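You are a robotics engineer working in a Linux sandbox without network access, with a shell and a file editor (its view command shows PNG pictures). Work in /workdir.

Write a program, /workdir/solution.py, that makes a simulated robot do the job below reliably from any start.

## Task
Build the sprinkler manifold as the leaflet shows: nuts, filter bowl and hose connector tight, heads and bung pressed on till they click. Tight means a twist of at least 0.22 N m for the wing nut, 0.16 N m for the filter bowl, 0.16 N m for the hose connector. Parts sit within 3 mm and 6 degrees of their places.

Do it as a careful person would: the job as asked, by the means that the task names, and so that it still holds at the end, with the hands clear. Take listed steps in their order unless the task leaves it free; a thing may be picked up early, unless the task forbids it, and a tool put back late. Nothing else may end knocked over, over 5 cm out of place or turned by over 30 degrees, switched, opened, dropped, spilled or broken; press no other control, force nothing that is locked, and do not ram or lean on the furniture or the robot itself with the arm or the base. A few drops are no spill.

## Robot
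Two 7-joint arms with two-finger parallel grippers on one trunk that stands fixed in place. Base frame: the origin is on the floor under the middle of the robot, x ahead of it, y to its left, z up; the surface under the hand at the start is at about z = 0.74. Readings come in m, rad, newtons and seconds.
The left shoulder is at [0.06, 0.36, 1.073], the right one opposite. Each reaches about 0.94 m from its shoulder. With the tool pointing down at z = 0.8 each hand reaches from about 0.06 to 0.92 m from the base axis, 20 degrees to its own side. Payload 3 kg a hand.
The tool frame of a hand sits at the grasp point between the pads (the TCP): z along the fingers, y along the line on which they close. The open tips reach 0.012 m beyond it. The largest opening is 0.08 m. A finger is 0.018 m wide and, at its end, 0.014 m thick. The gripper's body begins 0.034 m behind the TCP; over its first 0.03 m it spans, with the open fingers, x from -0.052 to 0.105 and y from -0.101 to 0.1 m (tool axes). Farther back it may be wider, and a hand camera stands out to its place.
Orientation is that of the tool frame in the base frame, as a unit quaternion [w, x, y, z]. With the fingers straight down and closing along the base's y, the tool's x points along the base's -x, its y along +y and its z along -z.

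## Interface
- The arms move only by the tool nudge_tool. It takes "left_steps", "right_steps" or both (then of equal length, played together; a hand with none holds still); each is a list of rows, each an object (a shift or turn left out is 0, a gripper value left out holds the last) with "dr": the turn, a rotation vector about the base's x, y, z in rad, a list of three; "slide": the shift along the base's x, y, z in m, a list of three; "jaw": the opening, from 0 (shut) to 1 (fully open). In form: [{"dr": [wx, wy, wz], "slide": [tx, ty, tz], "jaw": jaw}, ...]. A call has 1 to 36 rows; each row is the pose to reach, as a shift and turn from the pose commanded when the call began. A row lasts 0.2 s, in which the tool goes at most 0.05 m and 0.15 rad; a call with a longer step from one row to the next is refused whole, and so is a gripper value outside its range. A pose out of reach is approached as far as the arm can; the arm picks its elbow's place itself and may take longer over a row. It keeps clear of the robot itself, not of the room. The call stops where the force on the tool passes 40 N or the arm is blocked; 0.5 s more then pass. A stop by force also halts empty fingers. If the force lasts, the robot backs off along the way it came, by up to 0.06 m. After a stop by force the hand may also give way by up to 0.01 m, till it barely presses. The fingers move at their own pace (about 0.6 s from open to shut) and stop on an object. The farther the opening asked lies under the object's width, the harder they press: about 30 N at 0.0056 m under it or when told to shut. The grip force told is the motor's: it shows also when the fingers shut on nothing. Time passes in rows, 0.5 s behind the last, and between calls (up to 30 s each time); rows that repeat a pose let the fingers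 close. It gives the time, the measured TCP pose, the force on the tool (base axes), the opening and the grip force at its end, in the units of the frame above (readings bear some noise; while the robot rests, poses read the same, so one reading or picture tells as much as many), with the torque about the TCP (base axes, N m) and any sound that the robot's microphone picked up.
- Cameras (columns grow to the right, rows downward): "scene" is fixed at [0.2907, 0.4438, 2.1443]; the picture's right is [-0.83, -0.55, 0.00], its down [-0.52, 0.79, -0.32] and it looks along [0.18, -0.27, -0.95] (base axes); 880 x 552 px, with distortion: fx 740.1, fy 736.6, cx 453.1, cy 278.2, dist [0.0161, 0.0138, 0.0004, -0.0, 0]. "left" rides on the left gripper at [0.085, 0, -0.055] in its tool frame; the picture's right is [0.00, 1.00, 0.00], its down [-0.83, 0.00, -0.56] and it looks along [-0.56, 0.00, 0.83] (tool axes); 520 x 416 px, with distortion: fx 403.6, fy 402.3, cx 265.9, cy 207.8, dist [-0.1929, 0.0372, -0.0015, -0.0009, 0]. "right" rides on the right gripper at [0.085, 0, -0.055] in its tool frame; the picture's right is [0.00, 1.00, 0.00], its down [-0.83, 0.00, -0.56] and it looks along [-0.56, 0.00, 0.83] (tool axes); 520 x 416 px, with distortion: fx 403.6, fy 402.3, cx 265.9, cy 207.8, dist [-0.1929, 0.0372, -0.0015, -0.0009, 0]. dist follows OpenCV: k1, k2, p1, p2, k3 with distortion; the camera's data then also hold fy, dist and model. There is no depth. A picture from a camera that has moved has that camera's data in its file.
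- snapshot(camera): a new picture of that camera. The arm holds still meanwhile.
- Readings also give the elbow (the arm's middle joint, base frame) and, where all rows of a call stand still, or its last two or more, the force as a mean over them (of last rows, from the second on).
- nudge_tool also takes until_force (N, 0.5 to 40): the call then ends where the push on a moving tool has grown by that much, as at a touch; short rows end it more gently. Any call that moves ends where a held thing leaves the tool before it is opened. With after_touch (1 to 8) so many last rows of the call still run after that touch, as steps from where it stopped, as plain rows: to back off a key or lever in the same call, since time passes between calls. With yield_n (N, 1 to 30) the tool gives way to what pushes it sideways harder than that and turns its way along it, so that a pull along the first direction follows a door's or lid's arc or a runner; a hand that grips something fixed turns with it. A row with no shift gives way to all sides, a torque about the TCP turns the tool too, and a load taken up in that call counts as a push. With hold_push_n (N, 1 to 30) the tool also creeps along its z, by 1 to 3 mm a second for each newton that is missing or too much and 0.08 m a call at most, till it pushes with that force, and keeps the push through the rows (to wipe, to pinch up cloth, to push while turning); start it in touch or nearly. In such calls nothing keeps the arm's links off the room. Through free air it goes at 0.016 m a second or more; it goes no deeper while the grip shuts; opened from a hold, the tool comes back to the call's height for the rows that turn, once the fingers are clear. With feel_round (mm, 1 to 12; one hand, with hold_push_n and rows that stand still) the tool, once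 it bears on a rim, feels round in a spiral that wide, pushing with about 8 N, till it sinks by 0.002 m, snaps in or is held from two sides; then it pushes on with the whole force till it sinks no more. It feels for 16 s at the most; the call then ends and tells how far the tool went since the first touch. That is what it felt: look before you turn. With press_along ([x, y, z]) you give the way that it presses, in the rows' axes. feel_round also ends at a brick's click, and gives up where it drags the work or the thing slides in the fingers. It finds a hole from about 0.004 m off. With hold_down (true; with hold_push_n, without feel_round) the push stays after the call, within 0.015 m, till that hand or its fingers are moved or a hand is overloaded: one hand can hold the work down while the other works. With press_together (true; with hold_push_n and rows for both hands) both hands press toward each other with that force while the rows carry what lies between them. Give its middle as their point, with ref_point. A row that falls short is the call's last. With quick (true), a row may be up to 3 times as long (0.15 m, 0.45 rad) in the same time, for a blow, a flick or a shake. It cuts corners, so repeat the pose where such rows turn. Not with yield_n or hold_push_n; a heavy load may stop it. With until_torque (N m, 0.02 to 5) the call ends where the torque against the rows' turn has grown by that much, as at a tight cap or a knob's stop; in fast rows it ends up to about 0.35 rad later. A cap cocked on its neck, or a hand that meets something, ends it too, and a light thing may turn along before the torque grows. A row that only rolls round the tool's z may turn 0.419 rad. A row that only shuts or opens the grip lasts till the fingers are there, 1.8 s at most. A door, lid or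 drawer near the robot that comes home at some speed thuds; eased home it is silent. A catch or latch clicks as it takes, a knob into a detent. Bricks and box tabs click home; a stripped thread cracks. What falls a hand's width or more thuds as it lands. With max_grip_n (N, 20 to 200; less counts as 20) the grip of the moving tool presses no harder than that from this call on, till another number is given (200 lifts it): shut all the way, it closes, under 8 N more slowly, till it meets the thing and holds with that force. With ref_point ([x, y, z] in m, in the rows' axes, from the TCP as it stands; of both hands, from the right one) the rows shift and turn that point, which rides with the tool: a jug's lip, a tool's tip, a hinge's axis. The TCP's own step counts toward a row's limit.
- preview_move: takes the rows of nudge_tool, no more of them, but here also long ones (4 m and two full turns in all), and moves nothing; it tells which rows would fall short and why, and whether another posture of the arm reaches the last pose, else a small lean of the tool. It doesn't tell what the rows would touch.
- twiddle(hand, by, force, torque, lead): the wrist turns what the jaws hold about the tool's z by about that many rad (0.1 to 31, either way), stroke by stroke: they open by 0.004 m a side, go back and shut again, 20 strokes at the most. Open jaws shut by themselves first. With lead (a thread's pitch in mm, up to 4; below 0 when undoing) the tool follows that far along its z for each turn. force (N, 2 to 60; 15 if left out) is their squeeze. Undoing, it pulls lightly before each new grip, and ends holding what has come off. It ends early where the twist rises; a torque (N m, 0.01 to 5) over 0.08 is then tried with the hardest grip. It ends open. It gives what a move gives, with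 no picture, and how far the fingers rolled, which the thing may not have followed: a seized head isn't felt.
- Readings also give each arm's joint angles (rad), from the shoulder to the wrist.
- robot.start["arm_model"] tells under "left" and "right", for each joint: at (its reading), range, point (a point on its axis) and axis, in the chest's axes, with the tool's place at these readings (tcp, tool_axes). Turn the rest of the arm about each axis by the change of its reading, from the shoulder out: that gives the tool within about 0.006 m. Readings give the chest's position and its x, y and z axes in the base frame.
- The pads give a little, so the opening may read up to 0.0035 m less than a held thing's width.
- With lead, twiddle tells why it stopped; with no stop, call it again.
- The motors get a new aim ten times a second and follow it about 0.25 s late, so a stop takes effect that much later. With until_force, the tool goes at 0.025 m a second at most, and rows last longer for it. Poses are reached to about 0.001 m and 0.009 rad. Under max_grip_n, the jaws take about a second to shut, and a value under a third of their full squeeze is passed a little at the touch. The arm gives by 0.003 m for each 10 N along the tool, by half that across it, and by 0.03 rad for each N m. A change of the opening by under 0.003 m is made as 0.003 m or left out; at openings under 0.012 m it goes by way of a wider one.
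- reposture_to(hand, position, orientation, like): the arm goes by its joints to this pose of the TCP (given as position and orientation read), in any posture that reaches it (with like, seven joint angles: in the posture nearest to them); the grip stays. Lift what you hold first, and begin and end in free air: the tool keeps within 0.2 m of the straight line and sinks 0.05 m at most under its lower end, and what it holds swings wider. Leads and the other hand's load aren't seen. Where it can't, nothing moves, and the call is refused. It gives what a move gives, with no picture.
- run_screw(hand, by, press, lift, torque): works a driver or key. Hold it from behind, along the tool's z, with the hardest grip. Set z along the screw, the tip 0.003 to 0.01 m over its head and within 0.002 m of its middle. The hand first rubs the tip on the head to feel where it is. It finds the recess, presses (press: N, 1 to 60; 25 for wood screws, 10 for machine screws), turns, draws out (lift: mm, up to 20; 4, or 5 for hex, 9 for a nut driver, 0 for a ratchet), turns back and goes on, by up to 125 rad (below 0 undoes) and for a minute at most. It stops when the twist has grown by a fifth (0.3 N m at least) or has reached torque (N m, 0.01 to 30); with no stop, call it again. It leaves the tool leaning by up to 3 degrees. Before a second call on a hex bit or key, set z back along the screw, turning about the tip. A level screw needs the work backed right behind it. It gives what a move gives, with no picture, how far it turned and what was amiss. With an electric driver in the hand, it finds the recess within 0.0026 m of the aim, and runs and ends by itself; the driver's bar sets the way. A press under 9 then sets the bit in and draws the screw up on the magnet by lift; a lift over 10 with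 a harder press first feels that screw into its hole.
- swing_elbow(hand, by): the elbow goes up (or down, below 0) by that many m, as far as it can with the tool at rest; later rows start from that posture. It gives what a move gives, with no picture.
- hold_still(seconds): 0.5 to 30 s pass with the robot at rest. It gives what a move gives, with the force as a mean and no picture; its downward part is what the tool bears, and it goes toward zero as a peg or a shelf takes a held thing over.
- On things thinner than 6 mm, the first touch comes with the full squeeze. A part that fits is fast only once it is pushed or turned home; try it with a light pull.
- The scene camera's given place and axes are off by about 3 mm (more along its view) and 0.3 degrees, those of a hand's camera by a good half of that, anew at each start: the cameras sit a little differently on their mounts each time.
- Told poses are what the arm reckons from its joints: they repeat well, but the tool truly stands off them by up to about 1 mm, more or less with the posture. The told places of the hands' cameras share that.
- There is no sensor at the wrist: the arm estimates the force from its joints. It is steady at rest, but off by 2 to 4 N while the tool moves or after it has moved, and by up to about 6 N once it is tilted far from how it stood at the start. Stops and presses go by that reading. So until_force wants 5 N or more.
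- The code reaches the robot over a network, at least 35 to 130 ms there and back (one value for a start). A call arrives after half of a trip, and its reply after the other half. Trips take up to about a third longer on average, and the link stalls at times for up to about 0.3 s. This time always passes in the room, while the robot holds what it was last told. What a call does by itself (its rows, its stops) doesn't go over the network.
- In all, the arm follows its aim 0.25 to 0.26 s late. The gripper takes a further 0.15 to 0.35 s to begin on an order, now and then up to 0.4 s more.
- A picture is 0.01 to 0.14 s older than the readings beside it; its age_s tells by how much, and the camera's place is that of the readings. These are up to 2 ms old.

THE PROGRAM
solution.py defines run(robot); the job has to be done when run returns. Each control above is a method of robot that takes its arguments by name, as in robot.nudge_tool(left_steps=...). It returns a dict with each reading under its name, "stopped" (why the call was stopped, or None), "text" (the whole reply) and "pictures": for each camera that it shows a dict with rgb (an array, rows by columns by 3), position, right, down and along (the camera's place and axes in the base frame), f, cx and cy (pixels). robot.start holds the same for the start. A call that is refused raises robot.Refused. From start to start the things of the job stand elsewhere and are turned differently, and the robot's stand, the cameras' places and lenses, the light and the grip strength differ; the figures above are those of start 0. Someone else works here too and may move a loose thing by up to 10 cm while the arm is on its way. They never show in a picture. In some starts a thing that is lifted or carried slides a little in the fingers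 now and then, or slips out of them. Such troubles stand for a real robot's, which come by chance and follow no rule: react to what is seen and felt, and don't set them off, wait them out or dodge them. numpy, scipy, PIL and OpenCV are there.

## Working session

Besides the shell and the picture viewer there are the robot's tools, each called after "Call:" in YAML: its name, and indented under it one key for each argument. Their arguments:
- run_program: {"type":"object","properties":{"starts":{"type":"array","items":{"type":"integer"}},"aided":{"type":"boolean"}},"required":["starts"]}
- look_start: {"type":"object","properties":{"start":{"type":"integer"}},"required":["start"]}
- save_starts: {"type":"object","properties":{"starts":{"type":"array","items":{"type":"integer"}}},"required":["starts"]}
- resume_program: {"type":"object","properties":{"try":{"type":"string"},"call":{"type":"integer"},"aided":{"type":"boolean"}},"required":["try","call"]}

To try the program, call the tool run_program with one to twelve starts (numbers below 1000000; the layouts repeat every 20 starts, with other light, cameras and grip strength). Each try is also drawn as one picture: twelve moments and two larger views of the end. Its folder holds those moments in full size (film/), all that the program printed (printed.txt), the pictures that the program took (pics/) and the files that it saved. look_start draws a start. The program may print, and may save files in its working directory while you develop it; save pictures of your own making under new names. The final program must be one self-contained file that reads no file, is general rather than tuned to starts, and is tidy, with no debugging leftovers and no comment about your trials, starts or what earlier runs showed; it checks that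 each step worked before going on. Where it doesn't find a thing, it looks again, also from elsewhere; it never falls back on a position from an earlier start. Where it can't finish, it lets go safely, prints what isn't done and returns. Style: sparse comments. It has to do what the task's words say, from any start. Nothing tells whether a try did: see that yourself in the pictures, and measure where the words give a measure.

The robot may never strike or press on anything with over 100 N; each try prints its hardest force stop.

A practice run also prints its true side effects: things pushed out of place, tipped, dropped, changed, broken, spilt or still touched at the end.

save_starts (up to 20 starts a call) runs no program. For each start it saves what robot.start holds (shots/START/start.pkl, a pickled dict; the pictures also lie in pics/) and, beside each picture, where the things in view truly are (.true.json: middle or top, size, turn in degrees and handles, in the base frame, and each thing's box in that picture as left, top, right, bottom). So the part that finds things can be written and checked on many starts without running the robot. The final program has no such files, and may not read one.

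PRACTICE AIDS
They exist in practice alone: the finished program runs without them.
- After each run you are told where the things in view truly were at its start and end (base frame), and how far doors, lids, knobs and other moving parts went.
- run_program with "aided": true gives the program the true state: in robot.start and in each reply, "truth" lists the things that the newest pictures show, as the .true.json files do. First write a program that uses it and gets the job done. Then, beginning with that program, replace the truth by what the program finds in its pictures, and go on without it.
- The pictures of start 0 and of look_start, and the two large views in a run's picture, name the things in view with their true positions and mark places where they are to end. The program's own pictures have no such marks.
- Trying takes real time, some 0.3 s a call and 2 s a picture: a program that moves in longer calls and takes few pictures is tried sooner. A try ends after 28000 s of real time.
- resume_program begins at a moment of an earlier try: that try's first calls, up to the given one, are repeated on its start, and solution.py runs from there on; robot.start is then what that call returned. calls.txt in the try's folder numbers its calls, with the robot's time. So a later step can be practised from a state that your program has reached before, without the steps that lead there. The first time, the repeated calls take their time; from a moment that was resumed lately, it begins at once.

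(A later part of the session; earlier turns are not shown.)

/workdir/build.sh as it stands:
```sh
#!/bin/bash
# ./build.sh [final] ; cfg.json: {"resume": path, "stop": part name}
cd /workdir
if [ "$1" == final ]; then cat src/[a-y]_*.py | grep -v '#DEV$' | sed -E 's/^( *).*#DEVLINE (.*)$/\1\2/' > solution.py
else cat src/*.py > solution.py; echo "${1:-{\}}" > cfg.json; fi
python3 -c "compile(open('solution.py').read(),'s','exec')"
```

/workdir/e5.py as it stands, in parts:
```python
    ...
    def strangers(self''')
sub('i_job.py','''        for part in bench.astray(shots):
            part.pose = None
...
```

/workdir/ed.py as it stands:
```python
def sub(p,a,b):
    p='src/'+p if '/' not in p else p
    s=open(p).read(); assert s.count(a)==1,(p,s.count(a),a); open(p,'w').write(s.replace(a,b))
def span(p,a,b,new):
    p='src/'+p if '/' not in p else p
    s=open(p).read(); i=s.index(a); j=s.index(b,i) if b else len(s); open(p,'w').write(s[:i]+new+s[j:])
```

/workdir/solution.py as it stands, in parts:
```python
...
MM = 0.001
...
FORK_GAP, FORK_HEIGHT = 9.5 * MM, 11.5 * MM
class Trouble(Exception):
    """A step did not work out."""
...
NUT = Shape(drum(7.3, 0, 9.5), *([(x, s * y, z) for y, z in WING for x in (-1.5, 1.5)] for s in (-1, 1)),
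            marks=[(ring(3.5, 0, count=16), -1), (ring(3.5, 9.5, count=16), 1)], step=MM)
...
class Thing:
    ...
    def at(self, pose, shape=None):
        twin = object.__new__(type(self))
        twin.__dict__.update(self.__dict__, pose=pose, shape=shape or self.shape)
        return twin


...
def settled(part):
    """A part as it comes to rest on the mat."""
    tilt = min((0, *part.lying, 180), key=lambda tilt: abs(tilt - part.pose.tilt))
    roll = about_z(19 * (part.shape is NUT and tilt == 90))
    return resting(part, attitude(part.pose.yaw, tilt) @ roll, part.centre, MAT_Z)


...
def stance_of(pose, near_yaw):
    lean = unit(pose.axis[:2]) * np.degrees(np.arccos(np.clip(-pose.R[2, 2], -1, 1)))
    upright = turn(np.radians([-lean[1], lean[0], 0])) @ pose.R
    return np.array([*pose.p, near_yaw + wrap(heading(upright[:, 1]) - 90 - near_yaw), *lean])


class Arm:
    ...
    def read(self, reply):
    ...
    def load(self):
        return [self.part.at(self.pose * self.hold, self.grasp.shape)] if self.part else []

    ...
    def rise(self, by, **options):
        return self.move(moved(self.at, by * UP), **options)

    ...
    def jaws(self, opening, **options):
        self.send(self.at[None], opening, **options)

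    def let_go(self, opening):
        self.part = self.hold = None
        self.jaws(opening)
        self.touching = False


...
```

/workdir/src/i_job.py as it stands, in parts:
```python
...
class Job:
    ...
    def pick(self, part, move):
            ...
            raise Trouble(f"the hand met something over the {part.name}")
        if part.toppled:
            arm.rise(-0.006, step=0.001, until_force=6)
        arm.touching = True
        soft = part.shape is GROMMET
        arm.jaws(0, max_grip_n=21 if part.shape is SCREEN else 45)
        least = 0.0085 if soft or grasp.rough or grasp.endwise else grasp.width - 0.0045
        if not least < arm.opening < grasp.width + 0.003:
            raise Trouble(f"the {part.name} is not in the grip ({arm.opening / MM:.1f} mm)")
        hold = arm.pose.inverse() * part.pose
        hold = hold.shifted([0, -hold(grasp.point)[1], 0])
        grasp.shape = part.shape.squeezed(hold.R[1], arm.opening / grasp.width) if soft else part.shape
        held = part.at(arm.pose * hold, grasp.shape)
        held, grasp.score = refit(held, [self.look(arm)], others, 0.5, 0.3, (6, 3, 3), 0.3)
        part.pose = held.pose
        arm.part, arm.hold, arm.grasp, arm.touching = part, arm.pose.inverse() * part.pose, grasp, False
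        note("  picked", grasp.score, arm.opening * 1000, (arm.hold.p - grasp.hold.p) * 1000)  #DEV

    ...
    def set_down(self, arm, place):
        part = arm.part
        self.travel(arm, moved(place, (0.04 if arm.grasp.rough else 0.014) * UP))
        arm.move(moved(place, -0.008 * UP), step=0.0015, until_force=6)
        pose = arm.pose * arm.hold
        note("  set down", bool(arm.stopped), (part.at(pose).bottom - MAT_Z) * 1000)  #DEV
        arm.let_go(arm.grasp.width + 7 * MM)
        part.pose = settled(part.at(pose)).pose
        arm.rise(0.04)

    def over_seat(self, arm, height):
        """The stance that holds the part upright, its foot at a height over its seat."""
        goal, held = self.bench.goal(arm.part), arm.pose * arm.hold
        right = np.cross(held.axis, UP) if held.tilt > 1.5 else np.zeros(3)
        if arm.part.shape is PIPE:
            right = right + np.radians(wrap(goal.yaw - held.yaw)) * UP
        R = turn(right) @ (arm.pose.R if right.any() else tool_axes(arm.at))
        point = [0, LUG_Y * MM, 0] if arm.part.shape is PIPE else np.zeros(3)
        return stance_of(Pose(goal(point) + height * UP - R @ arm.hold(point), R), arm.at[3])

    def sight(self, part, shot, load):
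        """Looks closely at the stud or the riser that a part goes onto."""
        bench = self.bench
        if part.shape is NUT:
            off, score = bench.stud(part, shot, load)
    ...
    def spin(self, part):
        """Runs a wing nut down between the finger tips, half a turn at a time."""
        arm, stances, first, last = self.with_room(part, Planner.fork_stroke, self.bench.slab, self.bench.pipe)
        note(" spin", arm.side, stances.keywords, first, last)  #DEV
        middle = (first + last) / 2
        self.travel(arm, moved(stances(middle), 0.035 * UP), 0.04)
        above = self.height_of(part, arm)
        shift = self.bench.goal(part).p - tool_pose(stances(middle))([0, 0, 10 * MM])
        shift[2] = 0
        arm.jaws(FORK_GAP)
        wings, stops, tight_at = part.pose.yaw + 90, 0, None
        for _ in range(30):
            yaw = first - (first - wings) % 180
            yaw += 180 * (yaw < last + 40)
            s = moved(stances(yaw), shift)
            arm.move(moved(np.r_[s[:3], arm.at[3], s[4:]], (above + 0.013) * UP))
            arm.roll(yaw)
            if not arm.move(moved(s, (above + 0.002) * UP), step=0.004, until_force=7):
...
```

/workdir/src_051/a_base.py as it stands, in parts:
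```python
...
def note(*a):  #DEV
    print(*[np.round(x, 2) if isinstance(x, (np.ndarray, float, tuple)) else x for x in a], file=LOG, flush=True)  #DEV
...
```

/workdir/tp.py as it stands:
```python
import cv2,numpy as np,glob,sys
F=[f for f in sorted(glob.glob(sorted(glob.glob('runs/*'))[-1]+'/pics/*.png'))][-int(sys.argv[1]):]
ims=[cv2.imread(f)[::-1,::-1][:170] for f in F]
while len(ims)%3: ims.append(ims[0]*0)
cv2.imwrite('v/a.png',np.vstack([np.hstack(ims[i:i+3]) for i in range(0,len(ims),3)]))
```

View /workdir/v/a.png

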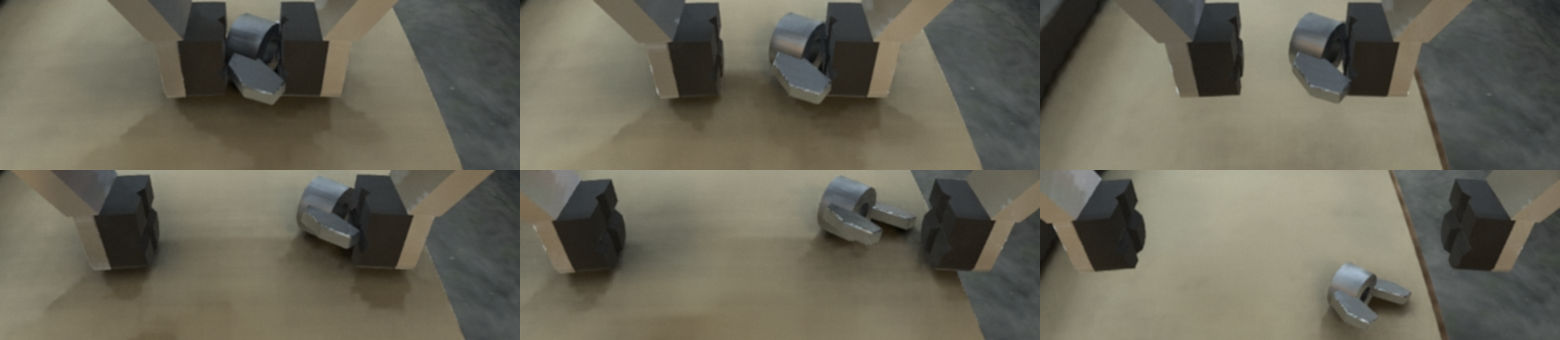

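```bash
cd /workdir && cat > e7.py <<'EOF'
from ed import sub
sub('i_job.py', '''            raise Trouble(f"the {part.name} is not in the grip ({arm.opening / MM:.1f} mm)")
''', '''            self.release(arm, part, arm.opening + 8 * MM)
            raise Trouble(f"the grip missed the {part.name}")
''')
sub('i_job.py', '''        arm.let_go(arm.grasp.width + 7 * MM)
        part.pose = settled(part.at(pose)).pose
        arm.rise(0.04)
''', '''        part.pose = settled(part.at(pose)).pose
        self.release(arm, part, arm.grasp.width + 7 * MM)

    def release(self, arm, part, opening):
        """Leaves a loose part where it is; a wing nut that clings to a finger is wiped off."""
        arm.let_go(opening)
        arm.rise(0.04)
        for force in (10, 15, 20, 25) if part.shape is NUT else ():
            arm.jaws(0, max_grip_n=20)
            if arm.opening < 0.002:
                break
            print(f"The {part.name} clings to a finger.")
            arm.rise(-0.032, jaw=0.024)
            arm.rise(-0.025, step=0.0015, until_force=force)
            arm.jaws(0.042)
            arm.rise(0.04)
''')
EOF
python3 e7.py && ./build.sh final && cat >> solution.py <<'EOF'


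def run(robot):
    import pickle
    class Rb: start = pickle.load(open('/workdir/shots/18/start.pkl', 'rb'))
    job = Job(Rb); job.robot = robot; arm = job.arms[0]; arm.robot = robot
    arm.read(robot.start); arm.at = stance_of(arm.pose, -90)
    send = arm.send
    def traced(*a, **k):
        r = send(*a, **k); print(k, round(arm.pose.p[2], 4), arm.opening, arm.stopped[:70]); robot.snapshot(camera="left"); return r
    arm.send = traced
    job.release(arm, job.bench.parts[2], 0.026)
EOF
```

```text
(no output)
```

Call:
resume_program:
  try: "055_start178"
  call: 179

```text
start 178: the program crashed; ended at 417 s after 8 calls; force stops 1, the hardest at 40 N; side effects: herb line nut0 is still touched; picture: runs/057_start178/film.png
truly, at the start (base frame, m): manifold pipe middle [0.574, 0.127, 0.775], turned 96.0 degrees; rubber grommet middle [0.685, -0.122, 0.763], turned -17.0 degrees; long riser middle [0.767, -0.186, 0.818], turned -88.0 degrees; rubber grommet middle [0.618, -0.154, 0.763], turned -137.0 degrees; short riser middle [0.778, -0.285, 0.792], turned -100.0 degrees; rubber grommet middle [0.549, -0.194, 0.763], turned 171.0 degrees; medium riser middle [0.765, -0.126, 0.808], turned -88.0 degrees; filter screen middle [0.72, 0.423, 0.779], turned -114.0 degrees; wing nut middle [0.706, 0.337, 0.759], turned -98.0 degrees; wing nut middle [0.548, 0.352, 0.759], turned -178.0 degrees; red sprinkler head middle [0.803, -0.329, 0.765], turned 42.0 degrees; green sprinkler head middle [0.841, -0.263, 0.765], turned 85.0 degrees; blue sprinkler head middle [0.571, -0.335, 0.765], turned -93.0 degrees; filter bowl middle [0.582, 0.443, 0.773], turned 14.0 degrees; hose connector middle [0.716, 0.491, 0.768], turned -168.0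 degrees; flushing bung middle [0.798, 0.507, 0.765], turned 62.0 degrees
truly, at the end (base frame, m): manifold pipe middle [0.709, 0.106, 0.8], turned -88.0 degrees; rubber grommet middle [0.685, -0.122, 0.763], turned -17.0 degrees; long riser middle [0.767, -0.186, 0.818], turned -88.0 degrees; rubber grommet middle [0.618, -0.154, 0.763], turned -137.0 degrees; short riser middle [0.778, -0.285, 0.792], turned -100.0 degrees; rubber grommet middle [0.549, -0.194, 0.763], turned 171.0 degrees; medium riser middle [0.765, -0.126, 0.808], turned -88.0 degrees; wing nut middle [0.553, 0.095, 0.758], turned -141.0 degrees; red sprinkler head middle [0.803, -0.329, 0.765], turned 42.0 degrees; green sprinkler head middle [0.841, -0.263, 0.765], turned 85.0 degrees; blue sprinkler head middle [0.571, -0.335, 0.765], turned -93.0 degrees; mounting slab middle [0.721, 0.108, 0.775], turned -88.0 degrees; manifold work board middle [0.812, 0.111, 0.746], turned -88.0 degrees; riser block middle [0.767, -0.186, 0.764], turned -88.0 degrees; manifold leaflet middle [0.995, 0.118, 0.885], turned -88.0 degrees
{} 0.7657 0.0262 
{} 0.8051 0.0262 
{'max_grip_n': 20} 0.8057 0.0135 
The right wing nut clings to a finger.
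{} 0.7801 0.0235 stopped in row 2 (left hand): the force on the tool passed its limit a
Traceback (most recent call last):
  File "solution.py", line 2083, in run
    job.release(arm, job.bench.parts[2], 0.026)
    ~~~~~~~~~~~^^^^^^^^^^^^^^^^^^^^^^^^^^^^^^^^
  File "solution.py", line 1705, in release
    arm.rise(-0.032, jaw=0.024)
    ~~~~~~~~^^^^^^^^^^^^^^^^^^^
  File "solution.py", line 1098, in rise
    return self.move(moved(self.at, by * UP), **options)
           ~~~~~~~~~^^^^^^^^^^^^^^^^^^^^^^^^^^^^^^^^^^^^
  File "solution.py", line 1088, in move
    raise Trouble(f"the {self.side} arm was stopped: {self.stopped}")
<run_path>.Trouble: the left arm was stopped: stopped in row 2 (left hand): the force on the tool passed its limit at 40 N (the readings are from after the stop); the commanded pose is now the measured one
```

```bash
cd /workdir && ./build.sh final; python3 tp.py 9
```

```text
(no output)
```

View /workdir/v/a.png

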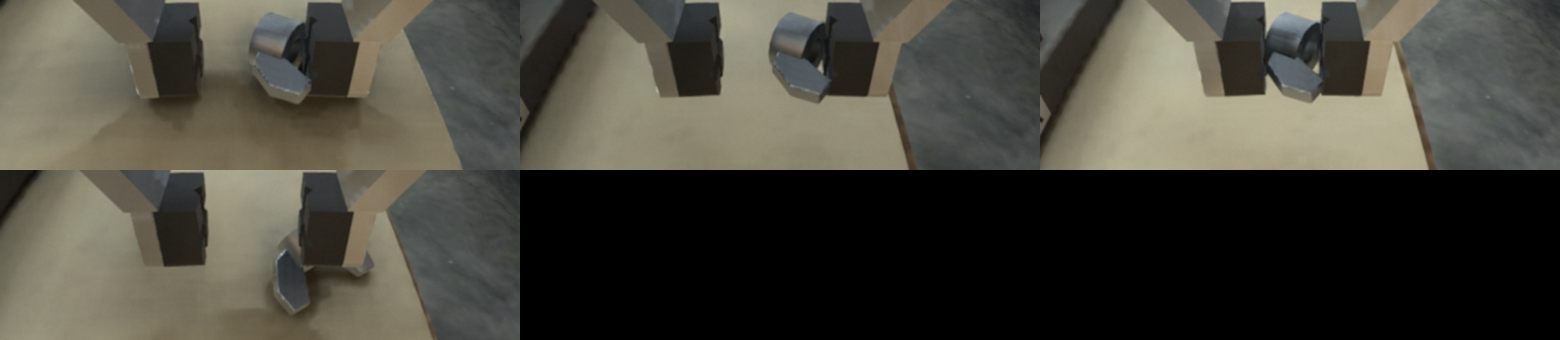

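```bash
cd /workdir && cat > e7.py <<'EOF'
from ed import sub
sub('i_job.py', '''            arm.rise(-0.032, jaw=0.024)
            arm.rise(-0.025, step=0.0015, until_force=force)
''', '''            arm.rise(-0.05, step=0.002, until_force=6)
            arm.jaws(0.026)
            arm.rise(-0.02, step=0.001, until_force=force)
''')
EOF
python3 e7.py && ./build.sh final && cat >> solution.py <<'EOF'


def run(robot):
    import pickle
    class Rb: start = pickle.load(open('/workdir/shots/18/start.pkl', 'rb'))
    job = Job(Rb); job.robot = robot; arm = job.arms[0]; arm.robot = robot
    arm.read(robot.start); arm.at = stance_of(arm.pose, -90)
    send = arm.send
    def traced(*a, **k):
        r = send(*a, **k); print(k, round(arm.pose.p[2], 4), arm.opening, arm.stopped[:70]); robot.snapshot(camera="left"); return r
    arm.send = traced
    job.release(arm, job.bench.parts[2], 0.026)
EOF
```

```text
(no output)
```

Call:
resume_program:
  try: "055_start178"
  call: 179

```text
start 178: the program ran to its end; ended at 443 s after 30 calls; force stops 0; side effects: none; picture: runs/058_start178/film.png
truly, at the start (base frame, m): manifold pipe middle [0.574, 0.127, 0.775], turned 96.0 degrees; rubber grommet middle [0.685, -0.122, 0.763], turned -17.0 degrees; long riser middle [0.767, -0.186, 0.818], turned -88.0 degrees; rubber grommet middle [0.618, -0.154, 0.763], turned -137.0 degrees; short riser middle [0.778, -0.285, 0.792], turned -100.0 degrees; rubber grommet middle [0.549, -0.194, 0.763], turned 171.0 degrees; medium riser middle [0.765, -0.126, 0.808], turned -88.0 degrees; filter screen middle [0.72, 0.423, 0.779], turned -114.0 degrees; wing nut middle [0.706, 0.337, 0.759], turned -98.0 degrees; wing nut middle [0.548, 0.352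, 0.759], turned -178.0 degrees; red sprinkler head middle [0.803, -0.329, 0.765], turned 42.0 degrees; green sprinkler head middle [0.841, -0.263, 0.765], turned 85.0 degrees; blue sprinkler head middle [0.571, -0.335, 0.765], turned -93.0 degrees; filter bowl middle [0.582, 0.443, 0.773], turned 14.0 degrees; hose connector middle [0.716, 0.491, 0.768], turned -168.0 degrees; flushing bung middle [0.798, 0.507, 0.765], turned 62.0 degrees
truly, at the end (base frame, m): manifold pipe middle [0.709, 0.106, 0.8], turned -88.0 degrees; rubber grommet middle [0.685, -0.122, 0.763], turned -17.0 degrees; long riser middle [0.767, -0.186, 0.818], turned -88.0 degrees; rubber grommet middle [0.618, -0.154, 0.763], turned -137.0 degrees; short riser middle [0.778, -0.285, 0.792], turned -100.0 degrees; rubber grommet middle [0.549, -0.194, 0.763], turned 171.0 degrees; medium riser middle [0.765, -0.126, 0.808], turned -88.0 degrees; wing nut middle [0.563, 0.093, 0.759], turned -123.0 degrees; wing nut middle [0.684, 0.152, 0.792], turned -98.0 degrees; red sprinkler head middle [0.803, -0.329, 0.765], turned 42.0 degrees; green sprinkler head middle [0.841, -0.263, 0.765], turned 85.0 degrees; blue sprinkler head middle [0.571, -0.335, 0.765], turned -93.0 degrees; mounting slab middle [0.721, 0.108, 0.775], turned -88.0 degrees; manifold work board middle [0.812, 0.111, 0.746], turned -88.0 degrees; riser block middle [0.767, -0.186, 0.764], turned -88.0 degrees; manifold leaflet middle [0.995, 0.118, 0.885], turned -88.0 degrees
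{} 0.7657 0.0262 
{} 0.8055 0.0262 
{'max_grip_n': 20} 0.8056 0.0135 
The right wing nut clings to a finger.
{'until_force': 6} 0.7659 0.0135 stopped in row 22 (left hand): the force on the tool changed by as muc
{} 0.7659 0.0254 
{'until_force': 10} 0.7654 0.0254 stopped in row 5 (left hand): the force on the tool changed by as much
{} 0.7654 0.0416 
{} 0.8049 0.0416 
{'max_grip_n': 20} 0.8053 0.013 
The right wing nut clings to a finger.
{'until_force': 6} 0.766 0.013 stopped in row 22 (left hand): the force on the tool changed by as muc
{} 0.766 0.0259 
{'until_force': 15} 0.7646 0.0259 stopped in row 9 (left hand): the force on the tool changed by as much
{} 0.7646 0.0418 
{} 0.8041 0.0418 
{'max_grip_n': 20} 0.8042 0.0
```

```bash
cd /workdir && ./build.sh final; python3 tp.py 6
```

```text
(no output)
```

View /workdir/v/a.png

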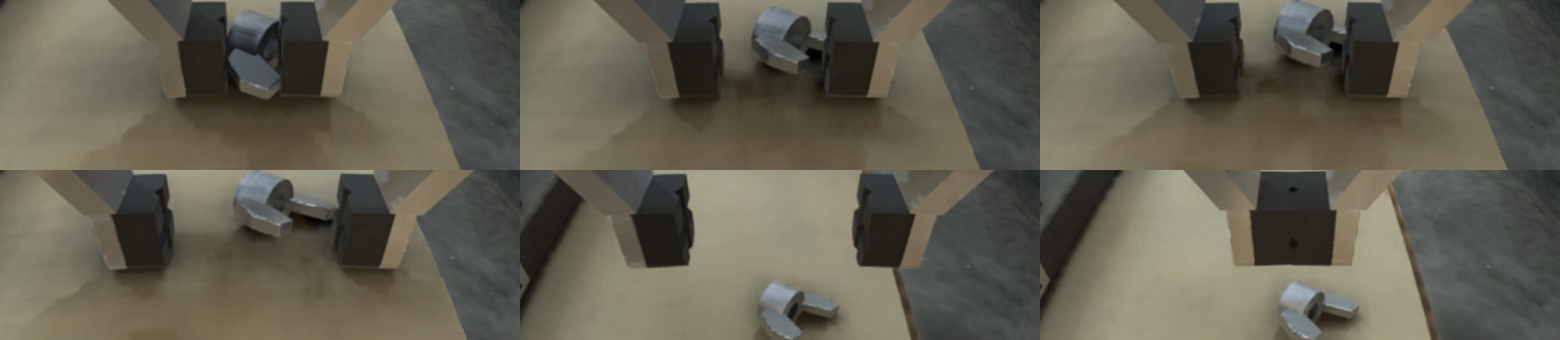

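```bash
cd /workdir && cat > e7.py <<'EOF'
from ed import sub
sub('i_job.py', 'for force in (10, 15, 20, 25) if part.shape is NUT else ():', 'for force in range(10, 29, 3) if part.shape is NUT else ():')
sub('i_job.py', 'arm.jaws(FORK_GAP)', 'arm.jaws(FORK_GAP, max_grip_n=45)')
EOF
python3 e7.py && ./build.sh final && awk 'length>120' solution.py; python3 und.py | grep -v "unused local"; grep -c "DEV\|note(\|open(\|pickle\|truth" solution.py; cp solution.py old/final_059.py; diff old/final_055.py solution.py
```

```text
unused globals {'run'}
stored never read set() methods unused set()
read never stored {'mean', 'width', 'point', 'place', '__dict__', 'stance', 'arm'}
0
1663c1663,1664
<             raise Trouble(f"the {part.name} is not in the grip ({arm.opening / MM:.1f} mm)")
---
>             self.release(arm, part, arm.opening + 8 * MM)
>             raise Trouble(f"the grip missed the {part.name}")
1692d1692
<         arm.let_go(arm.grasp.width + 7 * MM)
1693a1694,1698
>         self.release(arm, part, arm.grasp.width + 7 * MM)
> 
>     def release(self, arm, part, opening):
>         """Leaves a loose part where it is; a wing nut that clings to a finger is wiped off."""
>         arm.let_go(opening)
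1694a1700,1709
>         for force in range(10, 29, 3) if part.shape is NUT else ():
>             arm.jaws(0, max_grip_n=20)
>             if arm.opening < 0.002:
>                 break
>             print(f"The {part.name} clings to a finger.")
>             arm.rise(-0.05, step=0.002, until_force=6)
>             arm.jaws(0.026)
>             arm.rise(-0.02, step=0.001, until_force=force)
>             arm.jaws(0.042)
>             arm.rise(0.04)
1941c1956
<         arm.jaws(FORK_GAP)
---
>         arm.jaws(FORK_GAP, max_grip_n=45)
```

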